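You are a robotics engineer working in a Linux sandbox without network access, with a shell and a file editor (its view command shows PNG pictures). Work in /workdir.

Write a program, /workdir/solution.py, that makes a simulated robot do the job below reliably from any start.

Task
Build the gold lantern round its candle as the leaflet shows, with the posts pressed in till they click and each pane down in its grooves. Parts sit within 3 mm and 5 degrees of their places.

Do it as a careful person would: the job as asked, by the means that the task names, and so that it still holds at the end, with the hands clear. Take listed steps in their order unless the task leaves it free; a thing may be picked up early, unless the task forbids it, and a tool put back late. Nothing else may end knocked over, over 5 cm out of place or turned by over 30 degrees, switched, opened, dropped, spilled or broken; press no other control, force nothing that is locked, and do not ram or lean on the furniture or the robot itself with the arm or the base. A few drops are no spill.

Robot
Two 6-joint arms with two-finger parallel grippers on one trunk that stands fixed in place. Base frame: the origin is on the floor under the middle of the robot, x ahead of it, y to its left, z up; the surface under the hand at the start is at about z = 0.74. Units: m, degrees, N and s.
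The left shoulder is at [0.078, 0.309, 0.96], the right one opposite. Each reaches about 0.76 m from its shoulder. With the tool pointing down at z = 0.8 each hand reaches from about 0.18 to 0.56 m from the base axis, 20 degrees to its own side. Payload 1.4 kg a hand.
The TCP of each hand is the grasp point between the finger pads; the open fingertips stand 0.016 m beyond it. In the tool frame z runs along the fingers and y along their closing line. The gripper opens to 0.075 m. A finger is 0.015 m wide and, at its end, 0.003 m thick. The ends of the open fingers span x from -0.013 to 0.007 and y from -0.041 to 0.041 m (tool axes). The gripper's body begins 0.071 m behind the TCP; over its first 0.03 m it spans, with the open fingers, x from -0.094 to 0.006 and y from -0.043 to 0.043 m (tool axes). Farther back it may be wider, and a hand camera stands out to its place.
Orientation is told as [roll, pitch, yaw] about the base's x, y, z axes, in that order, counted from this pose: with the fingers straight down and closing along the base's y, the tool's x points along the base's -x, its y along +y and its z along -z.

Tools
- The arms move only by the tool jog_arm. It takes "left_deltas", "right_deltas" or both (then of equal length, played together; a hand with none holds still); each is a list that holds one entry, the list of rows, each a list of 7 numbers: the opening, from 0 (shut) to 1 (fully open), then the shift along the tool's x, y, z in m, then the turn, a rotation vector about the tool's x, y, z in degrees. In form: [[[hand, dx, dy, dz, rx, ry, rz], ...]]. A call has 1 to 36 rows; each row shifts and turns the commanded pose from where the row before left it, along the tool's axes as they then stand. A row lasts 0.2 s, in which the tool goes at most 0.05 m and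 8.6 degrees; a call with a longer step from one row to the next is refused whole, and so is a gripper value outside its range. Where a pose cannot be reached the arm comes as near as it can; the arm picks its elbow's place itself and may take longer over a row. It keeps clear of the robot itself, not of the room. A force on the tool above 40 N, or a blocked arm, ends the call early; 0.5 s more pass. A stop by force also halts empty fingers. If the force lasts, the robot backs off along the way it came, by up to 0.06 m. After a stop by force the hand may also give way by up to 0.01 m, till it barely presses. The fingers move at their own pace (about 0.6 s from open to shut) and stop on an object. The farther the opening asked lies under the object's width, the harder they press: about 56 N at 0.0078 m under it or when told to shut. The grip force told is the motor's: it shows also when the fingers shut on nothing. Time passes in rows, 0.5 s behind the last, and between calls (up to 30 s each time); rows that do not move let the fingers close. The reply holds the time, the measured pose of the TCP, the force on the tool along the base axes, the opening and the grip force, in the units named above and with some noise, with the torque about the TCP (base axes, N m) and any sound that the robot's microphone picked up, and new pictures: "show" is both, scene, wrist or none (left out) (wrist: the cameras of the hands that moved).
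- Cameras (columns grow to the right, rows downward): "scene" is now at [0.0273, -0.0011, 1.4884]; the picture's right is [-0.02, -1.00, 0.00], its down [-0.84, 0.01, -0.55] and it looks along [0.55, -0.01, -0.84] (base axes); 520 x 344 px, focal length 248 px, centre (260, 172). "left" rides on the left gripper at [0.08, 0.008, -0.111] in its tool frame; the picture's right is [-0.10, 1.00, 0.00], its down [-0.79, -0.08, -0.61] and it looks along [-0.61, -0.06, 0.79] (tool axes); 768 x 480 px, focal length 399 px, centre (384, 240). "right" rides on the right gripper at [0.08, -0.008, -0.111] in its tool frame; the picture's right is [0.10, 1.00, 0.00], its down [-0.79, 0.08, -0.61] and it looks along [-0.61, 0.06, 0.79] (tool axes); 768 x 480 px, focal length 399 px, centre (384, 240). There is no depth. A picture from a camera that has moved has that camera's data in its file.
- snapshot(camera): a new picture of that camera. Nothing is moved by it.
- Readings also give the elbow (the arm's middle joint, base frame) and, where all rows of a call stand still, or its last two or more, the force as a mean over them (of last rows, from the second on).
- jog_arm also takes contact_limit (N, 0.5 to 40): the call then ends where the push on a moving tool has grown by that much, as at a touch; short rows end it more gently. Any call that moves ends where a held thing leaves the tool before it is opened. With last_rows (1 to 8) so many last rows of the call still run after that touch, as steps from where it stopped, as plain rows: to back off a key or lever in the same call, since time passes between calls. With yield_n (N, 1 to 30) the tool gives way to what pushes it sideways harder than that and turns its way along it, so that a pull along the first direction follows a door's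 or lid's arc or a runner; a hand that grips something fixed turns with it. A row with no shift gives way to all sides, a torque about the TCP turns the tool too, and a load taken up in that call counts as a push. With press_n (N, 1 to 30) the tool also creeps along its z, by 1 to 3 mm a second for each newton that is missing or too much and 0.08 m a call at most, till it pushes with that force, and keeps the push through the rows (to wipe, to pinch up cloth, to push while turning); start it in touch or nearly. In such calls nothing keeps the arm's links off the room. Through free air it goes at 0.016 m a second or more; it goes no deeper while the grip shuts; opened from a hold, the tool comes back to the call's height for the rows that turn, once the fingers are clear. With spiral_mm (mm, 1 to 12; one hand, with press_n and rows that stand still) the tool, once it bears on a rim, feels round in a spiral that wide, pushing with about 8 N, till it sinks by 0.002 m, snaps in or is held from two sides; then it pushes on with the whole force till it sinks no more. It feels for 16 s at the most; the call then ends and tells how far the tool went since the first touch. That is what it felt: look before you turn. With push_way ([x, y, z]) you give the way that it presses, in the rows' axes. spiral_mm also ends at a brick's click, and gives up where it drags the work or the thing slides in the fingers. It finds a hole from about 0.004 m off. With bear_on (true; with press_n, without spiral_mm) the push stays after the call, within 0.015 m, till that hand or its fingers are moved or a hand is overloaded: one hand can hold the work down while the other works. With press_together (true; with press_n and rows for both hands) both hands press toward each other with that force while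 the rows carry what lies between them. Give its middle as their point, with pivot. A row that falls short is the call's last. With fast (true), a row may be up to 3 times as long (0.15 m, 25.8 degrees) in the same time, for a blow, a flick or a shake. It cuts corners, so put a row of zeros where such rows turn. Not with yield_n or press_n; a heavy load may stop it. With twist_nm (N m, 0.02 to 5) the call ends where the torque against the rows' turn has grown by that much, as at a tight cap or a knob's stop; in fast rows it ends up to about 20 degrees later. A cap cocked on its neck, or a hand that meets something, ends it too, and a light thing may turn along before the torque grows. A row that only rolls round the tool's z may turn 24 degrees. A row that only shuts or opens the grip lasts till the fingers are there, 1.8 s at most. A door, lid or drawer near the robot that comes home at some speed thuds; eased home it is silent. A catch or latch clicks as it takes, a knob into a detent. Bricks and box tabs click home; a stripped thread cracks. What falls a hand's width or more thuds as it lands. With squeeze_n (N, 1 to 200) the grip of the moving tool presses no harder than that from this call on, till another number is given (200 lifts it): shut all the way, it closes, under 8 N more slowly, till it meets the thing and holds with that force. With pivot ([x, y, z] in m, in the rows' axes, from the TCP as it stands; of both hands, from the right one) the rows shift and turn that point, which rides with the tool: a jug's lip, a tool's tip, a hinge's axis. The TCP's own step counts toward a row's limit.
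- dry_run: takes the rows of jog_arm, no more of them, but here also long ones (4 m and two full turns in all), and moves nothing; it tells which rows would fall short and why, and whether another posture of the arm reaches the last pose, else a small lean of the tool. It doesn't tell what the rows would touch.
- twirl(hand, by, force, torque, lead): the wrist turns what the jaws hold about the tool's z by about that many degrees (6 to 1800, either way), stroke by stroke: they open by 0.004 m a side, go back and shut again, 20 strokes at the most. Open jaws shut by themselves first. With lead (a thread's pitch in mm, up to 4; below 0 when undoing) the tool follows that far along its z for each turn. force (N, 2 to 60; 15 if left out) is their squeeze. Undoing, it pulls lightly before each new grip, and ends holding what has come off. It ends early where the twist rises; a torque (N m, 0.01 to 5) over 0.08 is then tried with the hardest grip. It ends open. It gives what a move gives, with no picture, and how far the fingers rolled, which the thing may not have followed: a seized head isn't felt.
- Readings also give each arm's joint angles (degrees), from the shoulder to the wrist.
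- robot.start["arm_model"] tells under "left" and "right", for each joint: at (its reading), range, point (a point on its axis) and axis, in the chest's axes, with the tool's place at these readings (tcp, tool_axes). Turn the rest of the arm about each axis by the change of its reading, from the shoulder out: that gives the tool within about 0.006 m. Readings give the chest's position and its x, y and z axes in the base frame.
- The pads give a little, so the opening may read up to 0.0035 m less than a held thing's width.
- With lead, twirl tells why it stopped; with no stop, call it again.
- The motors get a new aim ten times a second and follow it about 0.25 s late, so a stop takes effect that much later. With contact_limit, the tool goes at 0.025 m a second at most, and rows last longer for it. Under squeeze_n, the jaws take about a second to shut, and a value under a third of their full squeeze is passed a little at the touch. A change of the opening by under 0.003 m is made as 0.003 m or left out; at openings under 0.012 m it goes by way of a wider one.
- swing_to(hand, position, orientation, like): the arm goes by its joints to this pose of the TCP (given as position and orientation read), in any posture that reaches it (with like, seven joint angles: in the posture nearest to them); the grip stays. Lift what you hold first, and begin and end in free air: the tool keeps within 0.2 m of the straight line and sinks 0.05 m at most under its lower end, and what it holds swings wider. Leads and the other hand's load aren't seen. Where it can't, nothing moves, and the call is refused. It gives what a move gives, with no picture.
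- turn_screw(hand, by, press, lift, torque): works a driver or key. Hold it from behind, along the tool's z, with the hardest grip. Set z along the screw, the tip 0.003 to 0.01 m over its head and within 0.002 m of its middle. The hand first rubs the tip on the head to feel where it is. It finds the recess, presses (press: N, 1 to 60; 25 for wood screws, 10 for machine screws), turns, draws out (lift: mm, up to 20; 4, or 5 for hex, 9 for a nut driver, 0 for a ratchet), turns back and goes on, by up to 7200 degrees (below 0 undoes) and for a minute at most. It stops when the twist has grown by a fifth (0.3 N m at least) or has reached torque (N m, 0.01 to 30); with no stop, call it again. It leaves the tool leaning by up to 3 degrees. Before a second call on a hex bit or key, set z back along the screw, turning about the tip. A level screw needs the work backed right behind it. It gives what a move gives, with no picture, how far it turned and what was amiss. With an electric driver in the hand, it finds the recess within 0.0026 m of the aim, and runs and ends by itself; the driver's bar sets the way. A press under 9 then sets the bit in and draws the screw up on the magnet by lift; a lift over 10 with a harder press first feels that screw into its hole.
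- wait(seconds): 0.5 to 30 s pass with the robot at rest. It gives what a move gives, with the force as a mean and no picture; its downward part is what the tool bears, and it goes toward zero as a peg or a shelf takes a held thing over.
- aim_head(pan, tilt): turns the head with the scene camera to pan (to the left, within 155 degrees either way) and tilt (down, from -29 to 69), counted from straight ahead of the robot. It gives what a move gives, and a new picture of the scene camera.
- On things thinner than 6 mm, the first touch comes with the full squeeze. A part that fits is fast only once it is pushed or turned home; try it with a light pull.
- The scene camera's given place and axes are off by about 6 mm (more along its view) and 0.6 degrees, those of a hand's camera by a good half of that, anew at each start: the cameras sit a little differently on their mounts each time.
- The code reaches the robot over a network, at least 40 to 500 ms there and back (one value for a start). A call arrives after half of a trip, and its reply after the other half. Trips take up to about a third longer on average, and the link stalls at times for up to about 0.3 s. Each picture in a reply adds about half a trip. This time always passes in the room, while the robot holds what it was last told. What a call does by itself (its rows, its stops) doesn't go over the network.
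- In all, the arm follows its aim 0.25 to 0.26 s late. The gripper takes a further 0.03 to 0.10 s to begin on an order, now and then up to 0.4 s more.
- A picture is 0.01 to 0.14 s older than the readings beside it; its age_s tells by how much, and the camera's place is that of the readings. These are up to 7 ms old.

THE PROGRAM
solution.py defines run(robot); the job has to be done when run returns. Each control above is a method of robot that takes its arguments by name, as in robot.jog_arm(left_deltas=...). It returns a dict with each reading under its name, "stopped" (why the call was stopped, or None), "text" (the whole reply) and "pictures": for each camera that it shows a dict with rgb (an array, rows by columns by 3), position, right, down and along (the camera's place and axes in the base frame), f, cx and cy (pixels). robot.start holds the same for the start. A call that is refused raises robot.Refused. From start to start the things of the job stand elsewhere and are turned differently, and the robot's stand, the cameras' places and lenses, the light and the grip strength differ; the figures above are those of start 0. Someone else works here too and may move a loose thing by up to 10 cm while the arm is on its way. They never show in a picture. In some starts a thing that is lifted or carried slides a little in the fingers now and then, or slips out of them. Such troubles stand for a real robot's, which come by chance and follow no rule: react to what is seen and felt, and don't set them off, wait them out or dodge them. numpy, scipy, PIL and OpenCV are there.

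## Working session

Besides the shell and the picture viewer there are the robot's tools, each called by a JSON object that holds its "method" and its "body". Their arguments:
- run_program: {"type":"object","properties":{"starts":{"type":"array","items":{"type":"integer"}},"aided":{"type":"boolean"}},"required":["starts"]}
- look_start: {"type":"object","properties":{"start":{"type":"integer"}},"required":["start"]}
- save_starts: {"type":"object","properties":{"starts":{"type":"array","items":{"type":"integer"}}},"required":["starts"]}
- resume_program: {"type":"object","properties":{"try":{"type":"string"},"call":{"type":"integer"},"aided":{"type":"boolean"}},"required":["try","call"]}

Start 0 reads:
t: 0.0
left_position: [0.2755, 0.4415, 0.9641]
left_orientation: [0.7, -0.1, 0.1]
left_ft_force: [0.4, 0.5, -0.1]
left_moment: [-0.03, 0.0, 0.0]
left_opening: 0.0749
left_gripper_force: 0.1
left_joint angles: [-28.3, 4.8, 0.0, 103.2, 71.5, 90.6, -28.2]
left_elbow: [0.097, 0.3201, 1.223]
right_position: [0.3022, -0.1418, 0.9649]
right_orientation: [0.1, 0.1, -0.1]
right_ft_force: [1.0, -0.4, 0.2]
right_moment: [-0.02, 0.0, -0.02]
right_opening: 0.0749
right_gripper_force: 0.0
right_joint angles: [28.9, 12.1, 0.0, 94.7, 73.2, 89.9, 28.9]
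right_elbow: [0.126, -0.2641, 1.2179]
chest position: [0.0, -0.0, 0.9601]
chest axes: [[1.0, -0.0002, 0.0], [0.0002, 1.0, 0.0], [0.0, 0.0, 1.0]]
head pan, tilt: [-0.9, 56.9]
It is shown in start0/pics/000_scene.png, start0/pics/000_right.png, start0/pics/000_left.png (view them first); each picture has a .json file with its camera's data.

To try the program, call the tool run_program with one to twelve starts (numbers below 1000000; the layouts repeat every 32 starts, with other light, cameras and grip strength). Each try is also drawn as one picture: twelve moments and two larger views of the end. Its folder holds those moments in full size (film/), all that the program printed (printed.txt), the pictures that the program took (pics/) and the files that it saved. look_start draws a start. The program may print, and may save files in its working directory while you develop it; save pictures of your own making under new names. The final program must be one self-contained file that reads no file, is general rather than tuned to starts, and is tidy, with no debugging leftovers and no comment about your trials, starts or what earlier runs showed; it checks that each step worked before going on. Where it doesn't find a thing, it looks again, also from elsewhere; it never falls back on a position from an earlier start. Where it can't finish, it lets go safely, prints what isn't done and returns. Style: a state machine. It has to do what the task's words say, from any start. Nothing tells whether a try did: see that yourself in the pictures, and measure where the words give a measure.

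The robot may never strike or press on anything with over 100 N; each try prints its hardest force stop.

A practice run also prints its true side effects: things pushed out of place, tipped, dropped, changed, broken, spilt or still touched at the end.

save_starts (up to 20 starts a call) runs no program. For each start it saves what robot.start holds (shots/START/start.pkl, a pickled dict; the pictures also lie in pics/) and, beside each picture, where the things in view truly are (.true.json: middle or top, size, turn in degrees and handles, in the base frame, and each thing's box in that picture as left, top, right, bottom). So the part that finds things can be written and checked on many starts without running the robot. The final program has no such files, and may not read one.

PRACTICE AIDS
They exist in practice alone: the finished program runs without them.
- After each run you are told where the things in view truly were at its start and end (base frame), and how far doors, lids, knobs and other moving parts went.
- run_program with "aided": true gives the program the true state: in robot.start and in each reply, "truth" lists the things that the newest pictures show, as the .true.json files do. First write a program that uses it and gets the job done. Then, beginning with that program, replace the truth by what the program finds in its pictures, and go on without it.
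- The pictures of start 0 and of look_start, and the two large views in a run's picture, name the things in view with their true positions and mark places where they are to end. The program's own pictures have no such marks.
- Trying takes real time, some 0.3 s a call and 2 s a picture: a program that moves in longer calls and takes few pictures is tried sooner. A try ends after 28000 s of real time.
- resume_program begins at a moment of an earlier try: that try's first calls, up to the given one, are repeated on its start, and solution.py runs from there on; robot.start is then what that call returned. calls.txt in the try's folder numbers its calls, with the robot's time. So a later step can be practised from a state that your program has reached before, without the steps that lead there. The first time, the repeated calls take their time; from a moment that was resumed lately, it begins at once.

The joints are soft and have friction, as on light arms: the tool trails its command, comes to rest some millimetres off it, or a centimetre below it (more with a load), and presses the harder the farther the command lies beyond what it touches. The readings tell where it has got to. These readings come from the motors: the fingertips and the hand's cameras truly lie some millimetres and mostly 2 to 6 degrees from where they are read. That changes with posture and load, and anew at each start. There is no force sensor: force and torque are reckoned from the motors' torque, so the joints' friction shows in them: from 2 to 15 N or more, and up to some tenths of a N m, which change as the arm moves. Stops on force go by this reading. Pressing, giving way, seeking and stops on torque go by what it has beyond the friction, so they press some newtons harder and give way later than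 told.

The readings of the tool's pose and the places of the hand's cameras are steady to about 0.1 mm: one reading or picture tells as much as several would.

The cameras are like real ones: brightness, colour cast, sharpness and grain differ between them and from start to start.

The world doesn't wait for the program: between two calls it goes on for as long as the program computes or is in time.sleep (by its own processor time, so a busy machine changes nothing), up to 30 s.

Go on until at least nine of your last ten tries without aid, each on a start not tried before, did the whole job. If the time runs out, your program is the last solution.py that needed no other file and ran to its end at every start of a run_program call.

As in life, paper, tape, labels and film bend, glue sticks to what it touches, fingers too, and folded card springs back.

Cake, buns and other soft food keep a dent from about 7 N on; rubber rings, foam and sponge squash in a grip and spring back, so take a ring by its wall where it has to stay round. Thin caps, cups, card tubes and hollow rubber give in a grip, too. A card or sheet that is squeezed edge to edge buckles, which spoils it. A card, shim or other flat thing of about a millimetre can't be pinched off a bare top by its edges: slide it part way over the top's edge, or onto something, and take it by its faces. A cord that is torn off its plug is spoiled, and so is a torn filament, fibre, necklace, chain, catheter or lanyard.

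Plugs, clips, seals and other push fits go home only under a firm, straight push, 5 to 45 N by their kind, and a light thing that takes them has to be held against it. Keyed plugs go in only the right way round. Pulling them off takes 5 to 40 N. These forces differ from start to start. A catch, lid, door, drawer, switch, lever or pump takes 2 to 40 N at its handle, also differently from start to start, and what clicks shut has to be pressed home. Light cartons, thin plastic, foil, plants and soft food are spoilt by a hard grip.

```bash
cd /workdir; ls -laR . | head -50; cat start0/pics/*.json; nproc; free -g; python3 -V; pip list 2>/dev/null
```

```text
.:
total 16
drwxr-xr-x  4 agent agent 4096 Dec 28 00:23 .
drwxr-xr-x 22 root  root  4096 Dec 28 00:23 ..
drwxr-xr-x  2 agent agent 4096 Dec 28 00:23 pics
drwxr-xr-x  3 agent agent 4096 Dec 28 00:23 start0

./pics:
total 8
drwxr-xr-x 2 agent agent 4096 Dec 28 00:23 .
drwxr-xr-x 4 agent agent 4096 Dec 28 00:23 ..

./start0:
total 12
drwxr-xr-x 3 agent agent 4096 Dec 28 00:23 .
drwxr-xr-x 4 agent agent 4096 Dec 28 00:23 ..
drwxr-xr-x 2 agent agent 4096 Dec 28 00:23 pics

./start0/pics:
total 1080
drwxr-xr-x 2 agent agent   4096 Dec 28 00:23 .
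drwxr-xr-x 3 agent agent   4096 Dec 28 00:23 ..
-rw-r--r-- 1 agent agent    198 Jan  1  1970 000_left.json
-rw-r--r-- 1 agent agent 365739 Jan  1  1970 000_left.png
-rw-r--r-- 1 agent agent    199 Jan  1  1970 000_right.json
-rw-r--r-- 1 agent agent 429245 Jan  1  1970 000_right.png
-rw-r--r-- 1 agent agent    200 Jan  1  1970 000_scene.json
-rw-r--r-- 1 agent agent 284072 Jan  1  1970 000_scene.png
{"position": [0.1951, 0.4482, 1.0741], "right": [0.0963, 0.9953, 0.0121], "down": [0.7862, -0.0836, 0.6123], "along": [0.6104, -0.0494, -0.7905], "f": 399.2, "cx": 384.0, "cy": 240.0, "age_s": 0.03}{"position": [0.2211, -0.1488, 1.0756], "right": [-0.0954, 0.9955, 0.0013], "down": [0.7887, 0.0748, 0.6102], "along": [0.6073, 0.0593, -0.7922], "f": 399.2, "cx": 384.0, "cy": 240.0, "age_s": 0.018}{"position": [0.0273, -0.0011, 1.4884], "right": [-0.0151, -0.9999, 0.0], "down": [-0.8375, 0.0127, -0.5462], "along": [0.5462, -0.0083, -0.8376], "f": 248.2, "cx": 260.0, "cy": 172.0, "age_s": 0.038}2
               total        used        free      shared  buff/cache   available
Mem:               3           0           3           0           0           3
Swap:              0           0           0
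Python 3.13.15
```

View /workdir/start0/pics/000_scene.png

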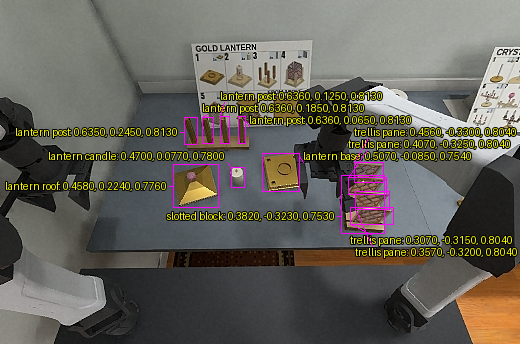

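View /workdir/start0/pics/000_right.png

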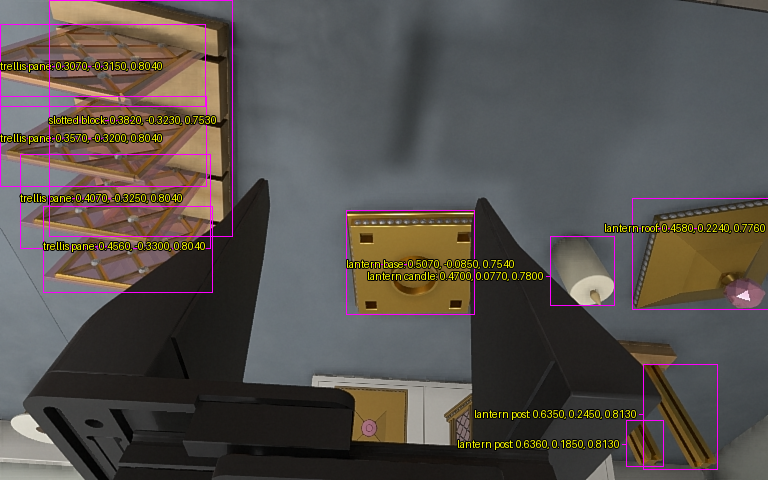

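View /workdir/start0/pics/000_left.png

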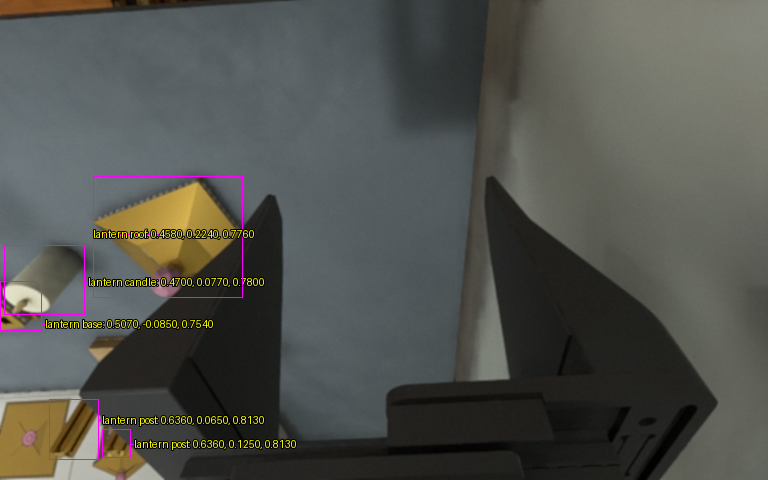

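{"method": "save_starts", "body": {"starts": [0,1,2,3,4,5,6,7,8,9,10,11,12,13,14,15,16,17,18,19]}}

```text
shots/0: start.pkl, pics/000_scene.true.json, pics/000_right.true.json, pics/000_left.true.json
shots/1: start.pkl, pics/000_scene.true.json, pics/000_right.true.json, pics/000_left.true.json
shots/2: start.pkl, pics/000_scene.true.json, pics/000_right.true.json, pics/000_left.true.json
shots/3: start.pkl, pics/000_scene.true.json, pics/000_right.true.json, pics/000_left.true.json
shots/4: start.pkl, pics/000_scene.true.json, pics/000_right.true.json, pics/000_left.true.json
shots/5: start.pkl, pics/000_scene.true.json, pics/000_right.true.json, pics/000_left.true.json
shots/6: start.pkl, pics/000_scene.true.json, pics/000_right.true.json, pics/000_left.true.json
shots/7: start.pkl, pics/000_scene.true.json, pics/000_right.true.json, pics/000_left.true.json
shots/8: start.pkl, pics/000_scene.true.json, pics/000_right.true.json, pics/000_left.true.json
shots/9: start.pkl, pics/000_scene.true.json, pics/000_right.true.json, pics/000_left.true.json
shots/10: start.pkl, pics/000_scene.true.json, pics/000_right.true.json, pics/000_left.true.json
shots/11: start.pkl, pics/000_scene.true.json, pics/000_right.true.json, pics/000_left.true.json
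shots/12: start.pkl, pics/000_scene.true.json, pics/000_right.true.json, pics/000_left.true.json
shots/13: start.pkl, pics/000_scene.true.json, pics/000_right.true.json, pics/000_left.true.json
shots/14: start.pkl, pics/000_scene.true.json, pics/000_right.true.json, pics/000_left.true.json
shots/15: start.pkl, pics/000_scene.true.json, pics/000_right.true.json, pics/000_left.true.json
shots/16: start.pkl, pics/000_scene.true.json, pics/000_right.true.json, pics/000_left.true.json
shots/17: start.pkl, pics/000_scene.true.json, pics/000_right.true.json, pics/000_left.true.json
shots/18: start.pkl, pics/000_scene.true.json, pics/000_right.true.json, pics/000_left.true.json
shots/19: start.pkl, pics/000_scene.true.json, pics/000_right.true.json, pics/000_left.true.json
```

{"method": "look_start", "body": {"start": 1}}

```text
t: 0.0
left_position: [0.24, 0.4855, 0.9638]
left_orientation: [0.8, 0.2, 0.0]
left_ft_force: [0.5, -0.4, -0.4]
left_moment: [0.02, -0.02, -0.01]
left_opening: 0.0749
left_gripper_force: 0.0
left_joint angles: [-39.3, 3.9, 0.0, 104.3, 71.5, 90.7, -39.3]
left_elbow: [0.089, 0.3241, 1.223]
right_position: [0.2789, -0.4368, 0.9629]
right_orientation: [-0.9, 0.0, -0.1]
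right_ft_force: [-0.3, 0.6, 0.4]
right_moment: [0.02, 0.02, 0.01]
right_opening: 0.0749
right_gripper_force: 0.1
right_joint angles: [-27.1, 5.0, 0.0, 103.2, 71.4, 90.8, -27.0]
right_elbow: [0.0979, -0.3201, 1.2228]
chest position: [0.0002, 0.0001, 0.9601]
chest axes: [[1.0, -0.0002, 0.0], [0.0002, 1.0, 0.0], [0.0, 0.0, 1.0]]
head pan, tilt: [2.4, 55.0]
pictures: runs/002_start1/pics/000_scene.png, runs/002_start1/pics/000_right.png, runs/002_start1/pics/000_left.png
```

```bash
cd /workdir; cat shots/0/pics/000_scene.true.json; echo; python3 -c "
import pickle
d=pickle.load(open('shots/0/start.pkl','rb'))
for k,v in d.items():
    if k=='pictures':
        for c,p in v.items():
            print(c,{a:(b.shape if a=='rgb' else b) for a,b in p.items()})
    else: print(k,repr(v))
"; ls shots/0/pics; python3 -c "
import numpy,scipy,cv2,PIL;print(numpy.__version__,scipy.__version__,cv2.__version__,PIL.__version__)"; python3 -c "import matplotlib; print(matplotlib.__version__)"; which gcc g++ cc
```

```text
{"time_s": 0.0, "things": [{"name": "lantern base", "centre": [0.507, -0.085, 0.754], "size": [0.136, 0.136, 0.029], "yaw": 8.0, "tilt": 0, "foot_top_z": [0.74, 0.769], "box": [262, 153, 299, 191]}, {"name": "lantern candle", "centre": [0.47, 0.077, 0.78], "size": [0.04, 0.04, 0.08], "yaw": 45.0, "tilt": 0, "foot_top_z": [0.74, 0.82], "box": [231, 167, 244, 187]}, {"name": "lantern roof", "centre": [0.458, 0.224, 0.776], "size": [0.127, 0.127, 0.072], "yaw": -162.0, "tilt": 0, "foot_top_z": [0.74, 0.812], "box": [173, 164, 218, 207]}, {"name": "trellis pane", "centre": [0.307, -0.315, 0.804], "size": [0.085, 0.004, 0.117], "yaw": -96.0, "tilt": 0, "foot_top_z": [0.746, 0.863], "box": [350, 207, 393, 224]}, {"name": "trellis pane", "centre": [0.357, -0.32, 0.804], "size":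 [0.085, 0.004, 0.117], "yaw": -96.0, "tilt": 0, "foot_top_z": [0.746, 0.863], "box": [355, 191, 389, 209]}, {"name": "trellis pane", "centre": [0.407, -0.325, 0.804], "size": [0.085, 0.004, 0.117], "yaw": -96.0, "tilt": 0, "foot_top_z": [0.746, 0.863], "box": [348, 177, 386, 194]}, {"name": "trellis pane", "centre": [0.456, -0.33, 0.804], "size": [0.085, 0.004, 0.117], "yaw": -96.0, "tilt": 0, "foot_top_z": [0.746, 0.863], "box": [354, 162, 383, 182]}, {"name": "lantern post", "centre": [0.635, 0.245, 0.813], "size": [0.018, 0.018, 0.133], "yaw": -90.0, "tilt": 0, "foot_top_z": [0.747, 0.88], "box": [184, 117, 197, 144]}, {"name": "lantern post", "centre": [0.636, 0.185, 0.813], "size": [0.018, 0.018, 0.133], "yaw": -90.0, "tilt": 0, "foot_top_z": [0.747, 0.88], "box": [202, 117, 213, 143]}, {"name": "lantern post", "centre": [0.636, 0.125, 0.813], "size": [0.018, 0.018, 0.133], "yaw": -90.0, "tilt": 0, "foot_top_z": [0.747, 0.88], "box": [220, 116, 229, 143]}, {"name": "lantern post", "centre": [0.636, 0.065, 0.813], "size": [0.018, 0.018, 0.133], "yaw": -90.0, "tilt": 0, "foot_top_z": [0.747, 0.88], "box": [238, 116, 245, 143]}, {"name": "slotted block", "centre": [0.382, -0.323, 0.753], "size": [0.11, 0.19, 0.026], "yaw": -96.0, "tilt": 0, "foot_top_z": [0.74, 0.766], "box": [341, 175, 384, 233]}]}
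stopped None
text 't: 0.0\nleft_position: [0.2755, 0.4415, 0.9641]\nleft_orientation: [0.7, -0.1, 0.1]\nleft_ft_force: [0.4, 0.5, -0.1]\nleft_moment: [-0.03, 0.0, 0.0]\nleft_opening: 0.0749\nleft_gripper_force: 0.1\nleft_joint angles: [-28.3, 4.8, 0.0, 103.2, 71.5, 90.6, -28.2]\nleft_elbow: [0.097, 0.3201, 1.223]\nright_position: [0.3022, -0.1418, 0.9649]\nright_orientation: [0.1, 0.1, -0.1]\nright_ft_force: [1.0, -0.4, 0.2]\nright_moment: [-0.02, 0.0, -0.02]\nright_opening: 0.0749\nright_gripper_force: 0.0\nright_joint angles: [28.9, 12.1, 0.0, 94.7, 73.2, 89.9, 28.9]\nright_elbow: [0.126, -0.2641, 1.2179]\nchest position: [0.0, -0.0, 0.9601]\nchest axes: [[1.0, -0.0002, 0.0], [0.0002, 1.0, 0.0], [0.0, 0.0, 1.0]]\nhead pan, tilt: [-0.9, 56.9]'
t 0.0
left_position [0.2755, 0.4415, 0.9641]
left_orientation [0.7, -0.1, 0.1]
left_ft_force [0.4, 0.5, -0.1]
left_moment [-0.03, 0.0, 0.0]
left_opening 0.0749
left_gripper_force 0.1
left_joint angles [-28.3, 4.8, 0.0, 103.2, 71.5, 90.6, -28.2]
left_elbow [0.097, 0.3201, 1.223]
right_position [0.3022, -0.1418, 0.9649]
right_orientation [0.1, 0.1, -0.1]
right_ft_force [1.0, -0.4, 0.2]
right_moment [-0.02, 0.0, -0.02]
right_opening 0.0749
right_gripper_force 0.0
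right_joint angles [28.9, 12.1, 0.0, 94.7, 73.2, 89.9, 28.9]
right_elbow [0.126, -0.2641, 1.2179]
chest position [0.0, -0.0, 0.9601]
chest axes [[1.0, -0.0002, 0.0], [0.0002, 1.0, 0.0], [0.0, 0.0, 1.0]]
head pan, tilt [-0.9, 56.9]
scene {'position': array([ 2.7300e-02, -1.1000e-03,  1.4884e+00]), 'right': array([-0.0151, -0.9999,  0.    ]), 'down': array([-0.8375,  0.0127, -0.5462]), 'along': array([ 0.5462, -0.0083, -0.8376]), 'f': 248.2, 'cx': 260.0, 'cy': 172.0, 'age_s': 0.038, 'rgb': (344, 520, 3)}
right {'position': array([ 0.2211, -0.1488,  1.0756]), 'right': array([-0.0954,  0.9955,  0.0013]), 'down': array([0.7887, 0.0748, 0.6102]), 'along': array([ 0.6073,  0.0593, -0.7922]), 'f': 399.2, 'cx': 384.0, 'cy': 240.0, 'age_s': 0.018, 'rgb': (480, 768, 3)}
left {'position': array([0.1951, 0.4482, 1.0741]), 'right': array([0.0963, 0.9953, 0.0121]), 'down': array([ 0.7862, -0.0836,  0.6123]), 'along': array([ 0.6104, -0.0494, -0.7905]), 'f': 399.2, 'cx': 384.0, 'cy': 240.0, 'age_s': 0.03, 'rgb': (480, 768, 3)}
arm_model {'left': {'at': [-28.31, 4.81, 0.0, 103.19, 71.53, 90.58, -28.2], 'range': [[-148.0, 173.0], [-88.0, 118.0], [0.0, 0.0], [2.0, 175.0], [-88.0, 88.0], [2.0, 178.0], [-118.0, 118.0]], 'point': [[0.06, 0.3, -0.0409], [0.0776, 0.3095, 0.0], [0.0776, 0.3095, 0.0], [0.0971, 0.32, 0.2631], [0.3186, 0.4392, 0.2444], [0.3539, 0.4583, 0.1708], [0.3192, 0.44, 0.1351]], 'axis': [[0.0, 0.0, -1.0], [-0.4742, 0.8804, 0.0], [0.0, 0.0, 0.0], [-0.4742, 0.8804, 0.0], [-0.4742, 0.8804, 0.0], [0.8804, 0.4742, 0.0082], [-0.0024, -0.0129, 0.9999]], 'slides': [False, False, False, False, False, False, False], 'tcp': [0.2755, 0.4416, 0.004], 'tool_axes': [[-1.0, -0.002, -0.0024], [-0.002, 0.9999, 0.0129], [0.0024, 0.0129, -0.9999]]}, 'right': {'at': [28.86, 12.08, 0.0, 94.68, 73.25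, 89.86, 28.94], 'range': [[-148.0, 173.0], [-88.0, 118.0], [0.0, 0.0], [2.0, 175.0], [-88.0, 88.0], [2.0, 178.0], [-118.0, 118.0]], 'point': [[0.06, -0.3, -0.0409], [0.0775, -0.2903, 0.0], [0.0775, -0.2903, 0.0], [0.1259, -0.2636, 0.2581], [0.3465, -0.142, 0.2449], [0.3811, -0.123, 0.1709], [0.3465, -0.142, 0.1356]], 'axis': [[0.0, 0.0, 1.0], [-0.4827, 0.8758, 0.0], [0.0, 0.0, 0.0], [-0.4827, 0.8758, 0.0], [-0.4827, 0.8758, 0.0], [-0.8758, -0.4827, 0.0002], [-0.0014, 0.002, -1.0]], 'slides': [False, False, False, False, False, False, False], 'tcp': [0.3023, -0.1417, 0.0047], 'tool_axes': [[-1.0, 0.0013, 0.0014], [0.0013, 1.0, 0.002], [-0.0014, 0.002, -1.0]]}}
000_left.json
000_left.png
000_left.true.json
000_right.json
000_right.png
000_right.true.json
000_scene.json
000_scene.png
000_scene.true.json
2.3.5 1.16.1 4.12.0 12.3.0Traceback (most recent call last):
  File "<string>", line 1, in <module>
    import matplotlib; print(matplotlib.__version__)
    ^^^^^^^^^^^^^^^^^
ModuleNotFoundError: No module named 'matplotlib'
which: no gcc in (/usr/local/sbin:/usr/local/bin:/usr/sbin:/usr/bin:/sbin:/bin)
which: no g++ in (/usr/local/sbin:/usr/local/bin:/usr/sbin:/usr/bin:/sbin:/bin)
which: no cc in (/usr/local/sbin:/usr/local/bin:/usr/sbin:/usr/bin:/sbin:/bin)
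```

{"method": "save_starts", "body": {"starts": [20,21,22,23,24,25,26,27,28,29,30,31]}}

```text
shots/20: start.pkl, pics/000_scene.true.json, pics/000_right.true.json, pics/000_left.true.json
shots/21: start.pkl, pics/000_scene.true.json, pics/000_right.true.json, pics/000_left.true.json
shots/22: start.pkl, pics/000_scene.true.json, pics/000_right.true.json, pics/000_left.true.json
shots/23: start.pkl, pics/000_scene.true.json, pics/000_right.true.json, pics/000_left.true.json
shots/24: start.pkl, pics/000_scene.true.json, pics/000_right.true.json, pics/000_left.true.json
shots/25: start.pkl, pics/000_scene.true.json, pics/000_right.true.json, pics/000_left.true.json
shots/26: start.pkl, pics/000_scene.true.json, pics/000_right.true.json, pics/000_left.true.json
shots/27: start.pkl, pics/000_scene.true.json, pics/000_right.true.json, pics/000_left.true.json
shots/28: start.pkl, pics/000_scene.true.json, pics/000_right.true.json, pics/000_left.true.json
shots/29: start.pkl, pics/000_scene.true.json, pics/000_right.true.json, pics/000_left.true.json
shots/30: start.pkl, pics/000_scene.true.json, pics/000_right.true.json, pics/000_left.true.json
shots/31: start.pkl, pics/000_scene.true.json, pics/000_right.true.json, pics/000_left.true.json
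```

View /workdir/runs/002_start1/pics/000_scene.png

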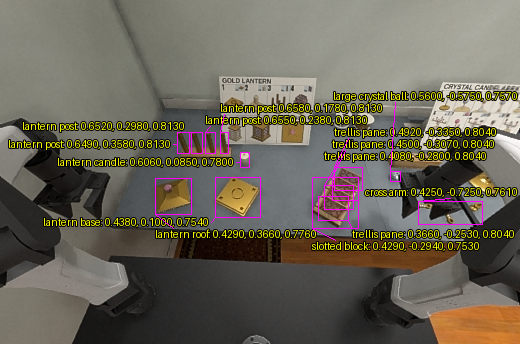

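```bash
cd /workdir; mkdir -p dev view; cat > dev/survey.py <<'E'
import pickle,json,numpy as np,cv2
ims=[]
for s in range(32):
    d=pickle.load(open(f'shots/{s}/start.pkl','rb'))
    ims.append(cv2.putText(d['pictures']['scene']['rgb'][:,:,::-1].copy(),str(s),(5,25),0,0.8,(0,255,255),2))
    T={}
    for c in ['scene','left','right']:
        for t in json.load(open(f'shots/{s}/pics/000_{c}.true.json'))['things']:
            T[(t['name'],tuple(t['centre']))]=t
    print('---',s,'L',d['left_position'],'R',d['right_position'],'cam',d['pictures']['scene']['position'],d['pictures']['scene']['f'],d['pictures']['left']['f'],d['pictures']['right']['f'],'chest',d['chest position'])
    names={}
    for (n,c),t in T.items(): names.setdefault(n,[]).append(t)
    for n,l in names.items():
        print('   ',n,l[0]['size'],l[0]['foot_top_z'],[(t['centre'][0],t['centre'][1],t['yaw']) for t in l])
for k in range(4):
    a=ims[k*8:k*8+8]
    cv2.imwrite(f'view/survey{k}.png',np.vstack([np.hstack(a[0:3]),np.hstack(a[3:6]),np.hstack(a[6:8]+[a[0]*0])]))
E
python3 dev/survey.py > view/survey.txt; head -120 view/survey.txt
```

```text
--- 0 L [0.2755, 0.4415, 0.9641] R [0.3022, -0.1418, 0.9649] cam [ 2.7300e-02 -1.1000e-03  1.4884e+00] 248.2 399.2 399.2 chest [0.0, -0.0, 0.9601]
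    lantern base [0.136, 0.136, 0.029] [0.74, 0.769] [(0.507, -0.085, 8.0)]
    lantern candle [0.04, 0.04, 0.08] [0.74, 0.82] [(0.47, 0.077, 45.0)]
    lantern roof [0.127, 0.127, 0.072] [0.74, 0.812] [(0.458, 0.224, -162.0)]
    trellis pane [0.085, 0.004, 0.117] [0.746, 0.863] [(0.307, -0.315, -96.0), (0.357, -0.32, -96.0), (0.407, -0.325, -96.0), (0.456, -0.33, -96.0)]
    lantern post [0.018, 0.018, 0.133] [0.747, 0.88] [(0.635, 0.245, -90.0), (0.636, 0.185, -90.0), (0.636, 0.125, -90.0), (0.636, 0.065, -90.0)]
    slotted block [0.11, 0.19, 0.026] [0.74, 0.766] [(0.382, -0.323, -96.0)]
--- 1 L [0.24, 0.4855, 0.9638] R [0.2789, -0.4368, 0.9629] cam [0.0294 0.0032 1.4908] 205.9 399.2 399.2 chest [0.0002, 0.0001, 0.9601]
    lantern base [0.136, 0.136, 0.029] [0.74, 0.769] [(0.438, 0.1, 64.0)]
    lantern candle [0.04, 0.04, 0.08] [0.74, 0.82] [(0.606, 0.085, 72.0)]
    lantern roof [0.127, 0.127, 0.072] [0.74, 0.812] [(0.429, 0.366, -68.0)]
    trellis pane [0.085, 0.004, 0.117] [0.746, 0.863] [(0.366, -0.253, -123.0), (0.408, -0.28, -123.0), (0.45, -0.307, -123.0), (0.492, -0.335, -123.0)]
    lantern post [0.018, 0.018, 0.133] [0.747, 0.88] [(0.649, 0.358, -87.0), (0.652, 0.298, -87.0), (0.655, 0.238, -87.0), (0.658, 0.178, -87.0)]
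    slotted block [0.11, 0.19, 0.026] [0.74, 0.766] [(0.429, -0.294, -123.0)]
    large crystal ball [0.042, 0.04, 0.034] [0.74, 0.774] [(0.56, -0.575, -90.0)]
    cross arm [0.266, 0.141, 0.042] [0.74, 0.782] [(0.425, -0.725, -90.0)]
--- 2 L [0.2857, 0.4276, 1.0066] R [0.2313, -0.4928, 0.9971] cam [ 0.0261 -0.0175  1.4893] 194.5 399.2 399.2 chest [-0.0, 0.0, 0.96]
    lantern base [0.136, 0.136, 0.029] [0.74, 0.769] [(0.396, -0.049, 107.0)]
    lantern candle [0.04, 0.04, 0.08] [0.74, 0.82] [(0.434, -0.213, 80.0)]
    lantern roof [0.127, 0.127, 0.072] [0.74, 0.812] [(0.376, 0.192, 84.0)]
    trellis pane [0.085, 0.004, 0.117] [0.746, 0.863] [(0.416, -0.401, -99.0), (0.465, -0.409, -99.0), (0.514, -0.417, -99.0), (0.564, -0.424, -99.0)]
    lantern post [0.018, 0.018, 0.133] [0.747, 0.88] [(0.608, 0.2, -114.0), (0.584, 0.146, -114.0), (0.56, 0.091, -114.0), (0.535, 0.036, -114.0)]
    slotted block [0.11, 0.19, 0.026] [0.74, 0.766] [(0.49, -0.413, -99.0)]
    large crystal ball [0.042, 0.04, 0.034] [0.74, 0.774] [(0.51, -0.675, -90.0)]
    cross arm [0.266, 0.141, 0.042] [0.74, 0.782] [(0.375, -0.825, -90.0)]
--- 3 L [0.2559, 0.4725, 1.0105] R [0.3137, -0.1131, 0.9646] cam [0.0226 0.007  1.4837] 266.6 399.2 399.2 chest [0.0001, -0.0, 0.9601]
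    lantern base [0.136, 0.136, 0.029] [0.74, 0.769] [(0.373, -0.08, -56.0)]
    lantern candle [0.04, 0.04, 0.08] [0.74, 0.82] [(0.355, 0.156, 177.0)]
    lantern roof [0.127, 0.127, 0.072] [0.74, 0.812] [(0.327, 0.303, 42.0)]
    trellis pane [0.085, 0.004, 0.117] [0.746, 0.863] [(0.376, -0.289, -77.0), (0.425, -0.278, -77.0), (0.474, -0.267, -77.0), (0.523, -0.256, -77.0)]
    lantern post [0.018, 0.018, 0.133] [0.747, 0.88] [(0.507, 0.376, -94.0), (0.503, 0.316, -94.0), (0.499, 0.256, -94.0), (0.495, 0.196, -94.0)]
    slotted block [0.11, 0.19, 0.026] [0.74, 0.766] [(0.449, -0.272, -77.0)]
    post block [0.23, 0.056, 0.02] [0.74, 0.76] [(0.501, 0.286, -94.0)]
--- 4 L [0.3709, 0.2035, 0.9647] R [0.2795, -0.4377, 1.0087] cam [2.8200e-02 3.0000e-04 1.4893e+00] 211.3 399.2 399.2 chest [0.0001, 0.0001, 0.9599]
    lantern base [0.136, 0.136, 0.029] [0.74, 0.769] [(0.462, 0.148, 106.0)]
    lantern candle [0.04, 0.04, 0.08] [0.74, 0.82] [(0.648, -0.352, 94.0)]
    lantern roof [0.127, 0.127, 0.072] [0.74, 0.812] [(0.438, 0.383, 76.0)]
    trellis pane [0.085, 0.004, 0.117] [0.746, 0.863] [(0.396, -0.258, -114.0), (0.442, -0.278, -114.0), (0.488, -0.299, -114.0), (0.533, -0.319, -114.0)]
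    lantern post [0.018, 0.018, 0.133] [0.747, 0.88] [(0.652, 0.294, -87.0), (0.655, 0.234, -87.0), (0.658, 0.174, -87.0), (0.661, 0.115, -87.0)]
    slotted block [0.11, 0.19, 0.026] [0.74, 0.766] [(0.465, -0.288, -114.0)]
    post block [0.23, 0.056, 0.02] [0.74, 0.76] [(0.656, 0.204, -87.0)]
    large crystal ball [0.042, 0.04, 0.034] [0.74, 0.774] [(0.56, -0.575, -90.0)]
    cross arm [0.266, 0.141, 0.042] [0.74, 0.782] [(0.425, -0.725, -90.0)]
    small crystal ball [0.036, 0.034, 0.03] [0.74, 0.77] [(0.56, -0.66, -90.0)]
--- 5 L [0.293, 0.1596, 1.0136] R [0.3078, -0.1255, 0.994] cam [0.0267 0.0066 1.488 ] 217.5 399.2 399.2 chest [0.0, -0.0001, 0.9599]
    lantern base [0.136, 0.136, 0.029] [0.74, 0.769] [(0.442, 0.006, -140.0)]
    lantern candle [0.04, 0.04, 0.08] [0.74, 0.82] [(0.383, -0.137, 18.0)]
    lantern roof [0.127, 0.127, 0.072] [0.74, 0.812] [(0.384, 0.194, -98.0)]
    trellis pane [0.085, 0.004, 0.117] [0.746, 0.863] [(0.527, -0.297, -90.0), (0.577, -0.297, -90.0), (0.627, -0.296, -90.0), (0.677, -0.296, -90.0)]
    lantern post [0.018, 0.018, 0.133] [0.747, 0.88] [(0.528, 0.364, -87.0), (0.531, 0.304, -87.0), (0.534, 0.244, -87.0), (0.537, 0.184, -87.0)]
    post block [0.23, 0.056, 0.02] [0.74, 0.76] [(0.533, 0.274, -87.0)]
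    slotted block [0.11, 0.19, 0.026] [0.74, 0.766] [(0.602, -0.297, -90.0)]
--- 6 L [0.2508, 0.4706, 1.0182] R [0.3062, -0.1306, 0.9647] cam [ 1.9000e-02 -5.0000e-04  1.4803e+00] 256.4 399.2 399.2 chest [-0.0, -0.0001, 0.9598]
    lantern base [0.136, 0.136, 0.029] [0.74, 0.769] [(0.363, -0.038, -152.0)]
    lantern candle [0.04, 0.04, 0.08] [0.74, 0.82] [(0.444, -0.173, 25.0)]
    lantern roof [0.127, 0.127, 0.072] [0.74, 0.812] [(0.279, 0.23, -21.0)]
    trellis pane [0.085, 0.004, 0.117] [0.746, 0.863] [(0.381, -0.325, -74.0), (0.429, -0.312, -74.0), (0.477, -0.298, -74.0), (0.525, -0.285, -74.0)]
    lantern post [0.018, 0.018, 0.133] [0.747, 0.88] [(0.501, 0.422, -98.0), (0.492, 0.363, -98.0), (0.484, 0.303, -98.0), (0.475, 0.244, -98.0)]
    slotted block [0.11, 0.19, 0.026] [0.74, 0.766] [(0.453, -0.305, -74.0)]
    post block [0.23, 0.056, 0.02] [0.74, 0.76] [(0.488, 0.333, -98.0)]
--- 7 L [0.2875, 0.4258, 0.9638] R [0.2872, -0.1711, 1.0163] cam [ 0.0227 -0.0055  1.4838] 227.6 399.2 399.2 chest [0.0, -0.0001, 0.9601]
    lantern base [0.136, 0.136, 0.029] [0.74, 0.769] [(0.49, -0.167, 59.0)]
    lantern candle [0.04, 0.04, 0.08] [0.74, 0.82] [(0.442, 0.015, -29.0)]
    lantern roof [0.127, 0.127, 0.072] [0.74, 0.812] [(0.324, 0.282, 71.0)]
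    trellis pane [0.085, 0.004, 0.117] [0.746, 0.863] [(0.341, -0.42, -80.0), (0.39, -0.411, -80.0), (0.44, -0.403, -80.0), (0.489, -0.395, -80.0)]
    lantern post [0.018, 0.018, 0.133] [0.747, 0.88] [(0.577, 0.244, -101.0), (0.565, 0.185, -101.0), (0.553, 0.127, -101.0), (0.541, 0.068, -101.0)]
    slotted block [0.11, 0.19, 0.026] [0.74, 0.766] [(0.415, -0.407, -80.0)]
    post block [0.23, 0.056, 0.02] [0.74, 0.76] [(0.559, 0.156, -101.0)]
--- 8 L [0.3008, 0.3992, 0.9634] R [0.2057, -0.516, 0.9668] cam [ 0.0139 -0.0161  1.4777] 232.1 399.2 399.2 chest [-0.0, -0.0001, 0.9601]
    lantern base [0.136, 0.136, 0.029] [0.74, 0.769] [(0.421, -0.203, -19.0)]
    lantern candle [0.04, 0.04, 0.08] [0.74, 0.82] [(0.278, -0.224, 179.0)]
    lantern roof [0.127, 0.127, 0.072] [0.74, 0.812] [(0.299, 0.032, 76.0)]
    trellis pane [0.085, 0.004, 0.117] [0.746, 0.863] [(0.34, -0.391, -98.0), (0.39, -0.398, -98.0), (0.439, -0.406, -98.0), (0.489, -0.413, -98.0)]
    lantern post [0.018, 0.018, 0.133] [0.747, 0.88] [(0.463, 0.275, -98.0), (0.455, 0.216, -98.0), (0.447, 0.156, -98.0), (0.439, 0.097, -98.0)]
    slotted block [0.11, 0.19, 0.026] [0.74, 0.766] [(0.415, -0.402, -98.0)]
    post block [0.23, 0.056, 0.02] [0.74, 0.76] [(0.451, 0.186, -98.0)]
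    large crystal ball [0.042, 0.04, 0.034] [0.74, 0.774] [(0.46, -0.675, -90.0)]
    cross arm [0.266, 0.141, 0.042] [0.74, 0.782] [(0.325, -0.825, -90.0)]
    small crystal ball [0.036, 0.034, 0.03] [0.74, 0.77] [(0.46, -0.76, -90.0)]
--- 9 L [0.2699, 0.4555, 0.964] R [0.3465, -0.1905, 0.9639] cam [0.0247 0.002  1.4857] 224.4 399.2 399.2 chest [-0.0002, -0.0, 0.9601]
    lantern base [0.136, 0.136, 0.029] [0.74, 0.769] [(0.496, -0.139, -78.0)]
    lantern candle [0.04, 0.04, 0.08] [0.74, 0.82] [(0.772, -0.295, 23.0)]
    lantern roof [0.127, 0.127, 0.072] [0.74, 0.812] [(0.384, 0.352, 177.0)]
    trellis pane [0.085, 0.004, 0.117] [0.746, 0.863] [(0.477, -0.36, -94.0), (0.527, -0.364, -94.0), (0.577, -0.367, -94.0), (0.627, -0.371, -94.0)]
    lantern post [0.018, 0.018, 0.133] [0.747, 0.88] [(0.542, 0.37, -93.0), (0.539, 0.311, -93.0), (0.536, 0.251, -93.0), (0.534, 0.191, -93.0)]
    slotted block [0.11, 0.19, 0.026] [0.74, 0.766] [(0.552, -0.365, -94.0)]
    post block [0.23, 0.056, 0.02] [0.74, 0.76] [(0.538, 0.281, -93.0)]
    lantern leaflet [0.42, 0.193, 0.265] [0.74, 1.005] [(0.712, 0.017, -92.0)]
--- 10 L [0.3128, 0.1109, 0.9646] R [0.3433, -0.1914, 0.9643] cam [1.7000e-02 3.0000e-04 1.4786e+00] 224.5 399.2 399.2 chest [-0.0001, -0.0001, 0.9602]
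    lantern base [0.136, 0.136, 0.029] [0.74, 0.769] [(0.245, 0.024, -165.0)]
    lantern candle [0.04, 0.04, 0.08] [0.74, 0.82] [(0.467, -0.117, 115.0)]
    lantern roof [0.127, 0.127, 0.072] [0.74, 0.812] [(0.342, 0.309, 109.0)]
    trellis pane [0.085, 0.004, 0.117] [0.746, 0.863] [(0.271, -0.262, -89.0), (0.321, -0.261, -89.0), (0.371, -0.26, -89.0), (0.421, -0.259, -89.0)]
    lantern post [0.018, 0.018, 0.133] [0.747, 0.88] [(0.505, 0.167, -99.0), (0.495, 0.108, -99.0), (0.485, 0.048, -99.0), (0.476, -0.011, -99.0)]
    slotted block [0.11, 0.19, 0.026] [0.74, 0.766] [(0.346, -0.26, -89.0)]
    post block [0.23, 0.056, 0.02] [0.74, 0.76] [(0.49, 0.078, -99.0)]
    lantern leaflet [0.42, 0.193, 0.265] [0.74, 1.005] [(0.69, -0.043, -99.0)]
--- 11 L [0.2245, 0.5054, 1.0069] R [0.3194, -0.094, 0.9644] cam [0.0177 0.0167 1.481 ] 215.6 399.2 399.2 chest [-0.0, 0.0002, 0.9601]
    lantern base [0.136, 0.136, 0.029] [0.74, 0.769] [(0.387, 0.048, -39.0)]
    lantern candle [0.04, 0.04, 0.08] [0.74, 0.82] [(0.218, 0.044, 16.0)]
    lantern roof [0.127, 0.127, 0.072] [0.74, 0.812] [(0.239, 0.338, -16.0)]
    trellis pane [0.085, 0.004, 0.117] [0.746, 0.863] [(0.304, -0.16, -110.0), (0.351, -0.177, -110.0), (0.398, -0.195, -110.0), (0.445, -0.212, -110.0)]
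    lantern post [0.018, 0.018, 0.133] [0.747, 0.88] [(0.46, 0.365, -117.0), (0.433, 0.311, -117.0), (0.406, 0.257, -117.0), (0.379, 0.204, -117.0)]
    slotted block [0.11, 0.19, 0.026] [0.74, 0.766] [(0.375, -0.186, -110.0)]
    lantern leaflet [0.42, 0.193, 0.265] [0.74, 1.005] [(0.653, 0.032, -89.0)]
    post block [0.23, 0.056, 0.02] [0.74, 0.76] [(0.42, 0.284, -117.0)]
--- 12 L [0.3176, 0.2332, 0.9876] R [0.2642, -0.0679, 0.9971] cam [ 1.7600e-02 -8.0000e-04  1.4791e+00] 263.5 399.2 399.2 chest [-0.0001, -0.0, 0.9598]
    lantern base [0.136, 0.136, 0.029] [0.74, 0.769] [(0.357, 0.056, -171.0)]
    lantern candle [0.04, 0.04, 0.08] [0.74, 0.82] [(0.228, -0.136, 118.0)]
    lantern roof [0.127, 0.127, 0.072] [0.74, 0.812] [(0.252, 0.285, 164.0)]
    trellis pane [0.085, 0.004, 0.117] [0.746, 0.863] [(0.285, -0.279, -86.0), (0.334, -0.275, -86.0), (0.384, -0.271, -86.0), (0.434, -0.268, -86.0)]
    lantern post [0.018, 0.018, 0.133] [0.747, 0.88] [(0.431, 0.375, -100.0), (0.421, 0.316, -100.0), (0.41, 0.257, -100.0), (0.4, 0.198, -100.0)]
    post block [0.23, 0.056, 0.02] [0.74, 0.76] [(0.416, 0.287, -100.0)]
    slotted block [0.11, 0.19, 0.026] [0.74, 0.766] [(0.359, -0.273, -86.0)]
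    lantern leaflet [0.42, 0.193, 0.265] [0.74, 1.005] [(0.641, 0.05, -74.0)]
--- 13 L [0.3022, 0.3964, 0.9983] R [0.2044, -0.5209, 0.9962] cam [ 0.0117 -0.0057  1.4747] 245.1 399.2 399.2 chest [-0.0001, -0.0, 0.9599]
    lantern base [0.136, 0.136, 0.029] [0.74, 0.769] [(0.321, -0.185, 135.0)]
    lantern candle [0.04, 0.04, 0.08] [0.74, 0.82] [(0.51, -0.165, 15.0)]
    lantern roof [0.127, 0.127, 0.072] [0.74, 0.812] [(0.253, 0.055, -3.0)]
    trellis pane [0.085, 0.004, 0.117] [0.746, 0.863] [(0.352, -0.437, -72.0), (0.399, -0.422, -72.0), (0.447, -0.407, -72.0), (0.494, -0.392, -72.0)]
```

View /workdir/view/survey0.png

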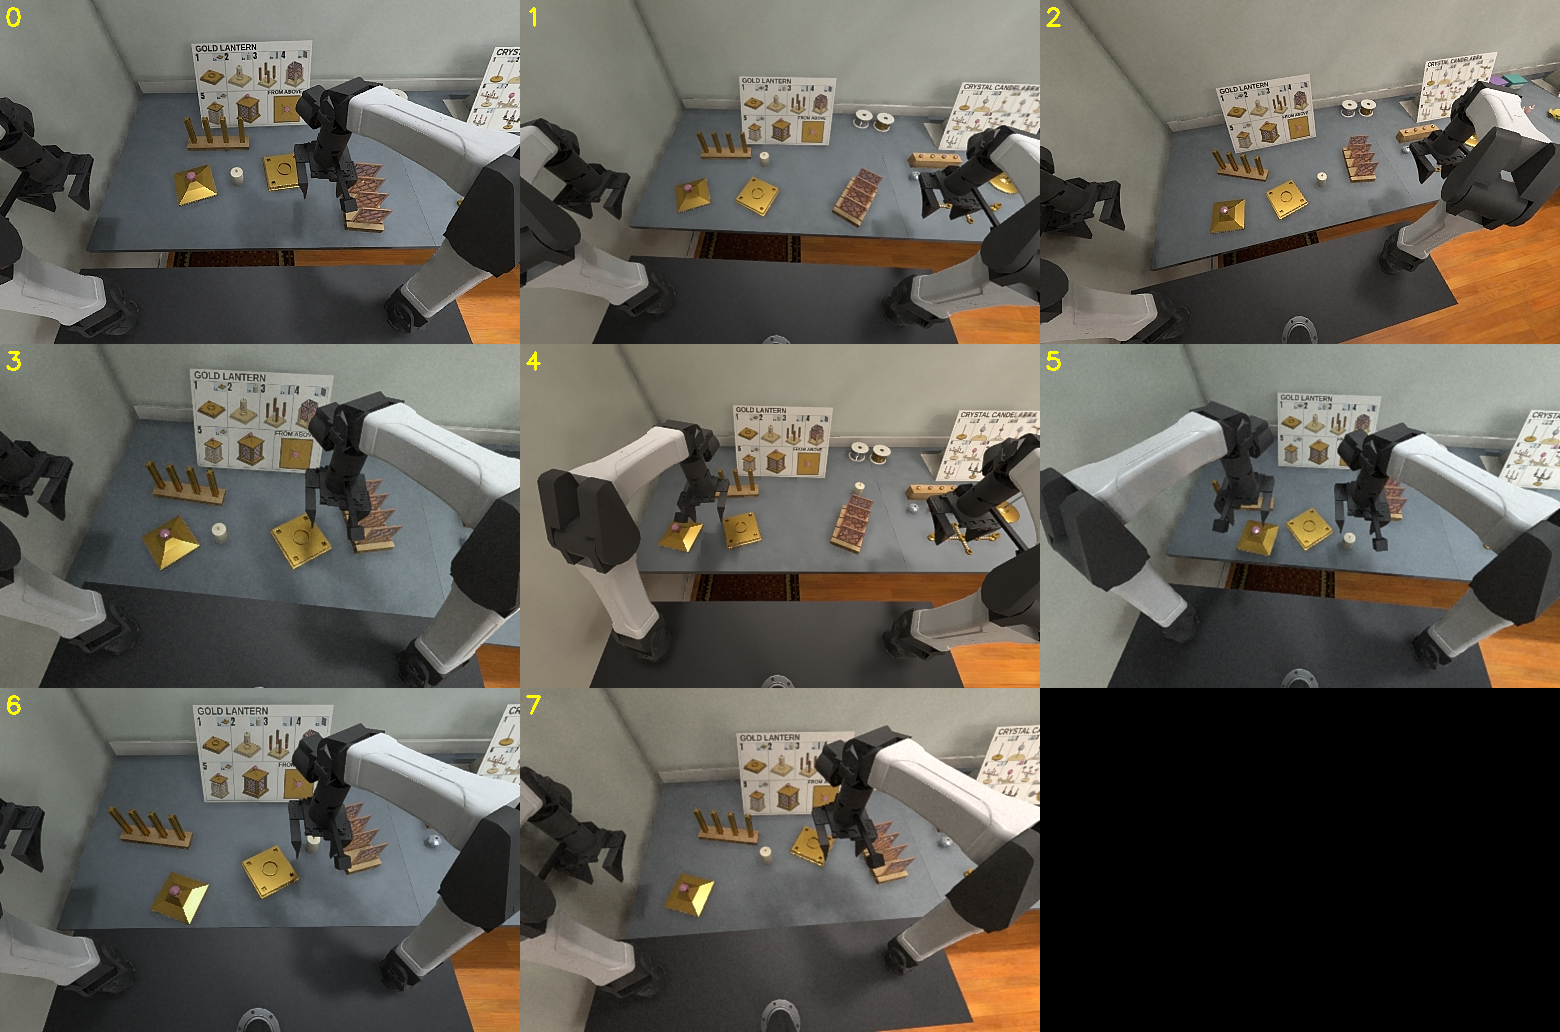

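```bash
cd /workdir; cat > dev/survey2.py <<'E'
import pickle,json,numpy as np,cv2
for s in range(32):
    d=pickle.load(open(f'shots/{s}/start.pkl','rb'))
    T={}
    for c in ['scene','left','right']:
        for t in json.load(open(f'shots/{s}/pics/000_{c}.true.json'))['things']:
            T[(t['name'],tuple(t['centre']))]=t
    names={}
    for (n,c),t in T.items(): names.setdefault(n,[]).append(t)
    def f(n):
        if n not in names: return '   ?   '
        l=names[n]; c=np.mean([t['centre'] for t in l],0)
        return '%.2f %5.2f %4d%s'%(c[0],c[1],l[0]['yaw'],'' if len(l) in(1,4) else '*')
    print('%2d'%s,'B',f('lantern base'),'|C',f('lantern candle'),'|R',f('lantern roof'),'|P',f('lantern post'),'|N',f('trellis pane'),'|L',f('lantern leaflet'),'z',names['lantern base'][0]['foot_top_z'][0] if 'lantern base' in names else '', 'f',d['pictures']['scene']['f'])
E
python3 dev/survey2.py; grep -v -E 'lantern|pane|block|---' view/survey.txt | awk '{print $1,$2,$3}' | sort | uniq -c
```

```text
 0 B 0.51 -0.09    8 |C 0.47  0.08   45 |R 0.46  0.22 -162 |P 0.64  0.15  -90 |N 0.38 -0.32  -96 |L    ?    z 0.74 f 248.2
 1 B 0.44  0.10   64 |C 0.61  0.09   72 |R 0.43  0.37  -68 |P 0.65  0.27  -87 |N 0.43 -0.29 -123 |L    ?    z 0.74 f 205.9
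 2 B 0.40 -0.05  107 |C 0.43 -0.21   80 |R 0.38  0.19   84 |P 0.57  0.12 -114 |N 0.49 -0.41  -99 |L    ?    z 0.74 f 194.5
 3 B 0.37 -0.08  -56 |C 0.35  0.16  177 |R 0.33  0.30   42 |P 0.50  0.29  -94 |N 0.45 -0.27  -77 |L    ?    z 0.74 f 266.6
 4 B 0.46  0.15  106 |C 0.65 -0.35   94 |R 0.44  0.38   76 |P 0.66  0.20  -87 |N 0.46 -0.29 -114 |L    ?    z 0.74 f 211.3
 5 B 0.44  0.01 -140 |C 0.38 -0.14   18 |R 0.38  0.19  -98 |P 0.53  0.27  -87 |N 0.60 -0.30  -90 |L    ?    z 0.74 f 217.5
 6 B 0.36 -0.04 -152 |C 0.44 -0.17   25 |R 0.28  0.23  -21 |P 0.49  0.33  -98 |N 0.45 -0.30  -74 |L    ?    z 0.74 f 256.4
 7 B 0.49 -0.17   59 |C 0.44  0.01  -29 |R 0.32  0.28   71 |P 0.56  0.16 -101 |N 0.42 -0.41  -80 |L    ?    z 0.74 f 227.6
 8 B 0.42 -0.20  -19 |C 0.28 -0.22  179 |R 0.30  0.03   76 |P 0.45  0.19  -98 |N 0.41 -0.40  -98 |L    ?    z 0.74 f 232.1
 9 B 0.50 -0.14  -78 |C 0.77 -0.29   23 |R 0.38  0.35  177 |P 0.54  0.28  -93 |N 0.55 -0.37  -94 |L 0.71  0.02  -92 z 0.74 f 224.4
10 B 0.24  0.02 -165 |C 0.47 -0.12  115 |R 0.34  0.31  109 |P 0.49  0.08  -99 |N 0.35 -0.26  -89 |L 0.69 -0.04  -99 z 0.74 f 224.5
11 B 0.39  0.05  -39 |C 0.22  0.04   16 |R 0.24  0.34  -16 |P 0.42  0.28 -117 |N 0.37 -0.19 -110 |L 0.65  0.03  -89 z 0.74 f 215.6
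12 B 0.36  0.06 -171 |C 0.23 -0.14  118 |R 0.25  0.28  164 |P 0.42  0.29 -100 |N 0.36 -0.27  -86 |L 0.64  0.05  -74 z 0.74 f 263.5
13 B 0.32 -0.18  135 |C 0.51 -0.17   15 |R 0.25  0.06   -3 |P 0.43  0.18 -119 |N 0.42 -0.41  -72 |L    ?    z 0.74 f 245.1
14 B 0.46 -0.14  138 |C 0.53  0.03   32 |R 0.31  0.16 -152 |P 0.55  0.21  -91 |N 0.31 -0.34  -95 |L    ?    z 0.74 f 247.0
15 B 0.43 -0.10  148 |C 0.27 -0.21   62 |R 0.30  0.16  -30 |P 0.49  0.17 -109 |N 0.43 -0.39  -72 |L    ?    z 0.74 f 232.8
16 B 0.33 -0.05  120 |C 0.52 -0.06 -109 |R 0.31  0.17  -67 |P 0.55  0.15  -83 |N 0.49 -0.36 -110 |L 0.73 -0.00  -94 z 0.74 f 246.3
17 B 0.45 -0.07 -122 |C 0.51  0.15   38 |R 0.36  0.33  -41 |P 0.54  0.32  -95 |N 0.51 -0.28 -107 |L    ?    z 0.74 f 233.1
18 B 0.37 -0.24  -86 |C 0.53 -0.14 -114 |R 0.39  0.03  130 |P 0.55  0.10  -80* |N 0.49 -0.43  -80 |L    ?    z 0.74 f 266.8
19 B 0.47 -0.14 -163 |C 0.34 -0.09  -98 |R 0.38  0.17  136 |P 0.57  0.16  -84 |N 0.32 -0.43  -82 |L    ?    z 0.74 f 197.1
20 B 0.40 -0.06  -70 |C 0.36 -0.25    3 |R 0.31  0.15 -155 |P 0.55  0.10  -84 |N 0.40 -0.41  -80 |L    ?    z 0.74 f 216.4
21 B 0.40 -0.07    6 |C 0.26 -0.15  152 |R 0.34  0.28   99 |P 0.54  0.36 -100 |N 0.46 -0.26  -76 |L    ?    z 0.74 f 216.1
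22 B 0.47  0.03  105 |C 0.30  0.01   81 |R 0.34  0.43 -152 |P 0.58  0.26  -85* |N 0.39 -0.20  -92 |L    ?    z 0.74 f 203.1
23 B 0.55 -0.13  -24 |C 0.51  0.04   97 |R 0.38  0.14   12 |P 0.56  0.28  -88 |N 0.44 -0.36 -123 |L 0.79 -0.14  -87 z 0.74 f 239.6
24 B 0.45 -0.01   14 |C 0.31 -0.15   20 |R 0.42  0.25  164 |P 0.56  0.26  -91 |N 0.46 -0.25 -125 |L    ?    z 0.74 f 227.4
25 B 0.47  0.07 -101 |C 0.49 -0.05  -54 |R 0.37  0.43  134 |P 0.54  0.30  -83 |N 0.43 -0.18  -86 |L    ?    z 0.74 f 214.5
26 B 0.54  0.02   93 |C 0.50 -0.11  179 |R 0.42  0.28  -59 |P 0.57  0.32  -91 |N 0.47 -0.26  -73 |L    ?    z 0.74 f 237.7
27 B 0.37  0.03 -122 |C 0.39 -0.14  -56 |R 0.34  0.26  -62 |P 0.54  0.30 -105 |N 0.37 -0.29 -112 |L 0.70 -0.08  -75 z 0.74 f 235.9
28 B 0.25  0.02   -8 |C 0.43 -0.13  -95 |R 0.30  0.22  -87 |P 0.47  0.12 -108 |N 0.51 -0.35  -72 |L    ?    z 0.74 f 264.3
29 B 0.43 -0.07  -83 |C 0.30 -0.17    7 |R 0.27  0.11 -132 |P 0.42  0.14  -86 |N 0.41 -0.32  -59 |L 0.65 -0.01  -86 z 0.74 f 208.5
30 B 0.33 -0.11  142 |C 0.34 -0.29 -130 |R 0.28  0.16   82 |P 0.40  0.13  -90 |N 0.50 -0.35  -95 |L    ?    z 0.74 f 264.8
31 B 0.41 -0.16   12 |C 0.55 -0.14  119 |R 0.32  0.21   88 |P 0.55  0.18 -101 |N 0.39 -0.35 -117 |L    ?    z 0.74 f 220.5
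     13 cross arm [0.266,
      2 crystal drop [0.016,
     14 large crystal ball
     11 small crystal ball
```

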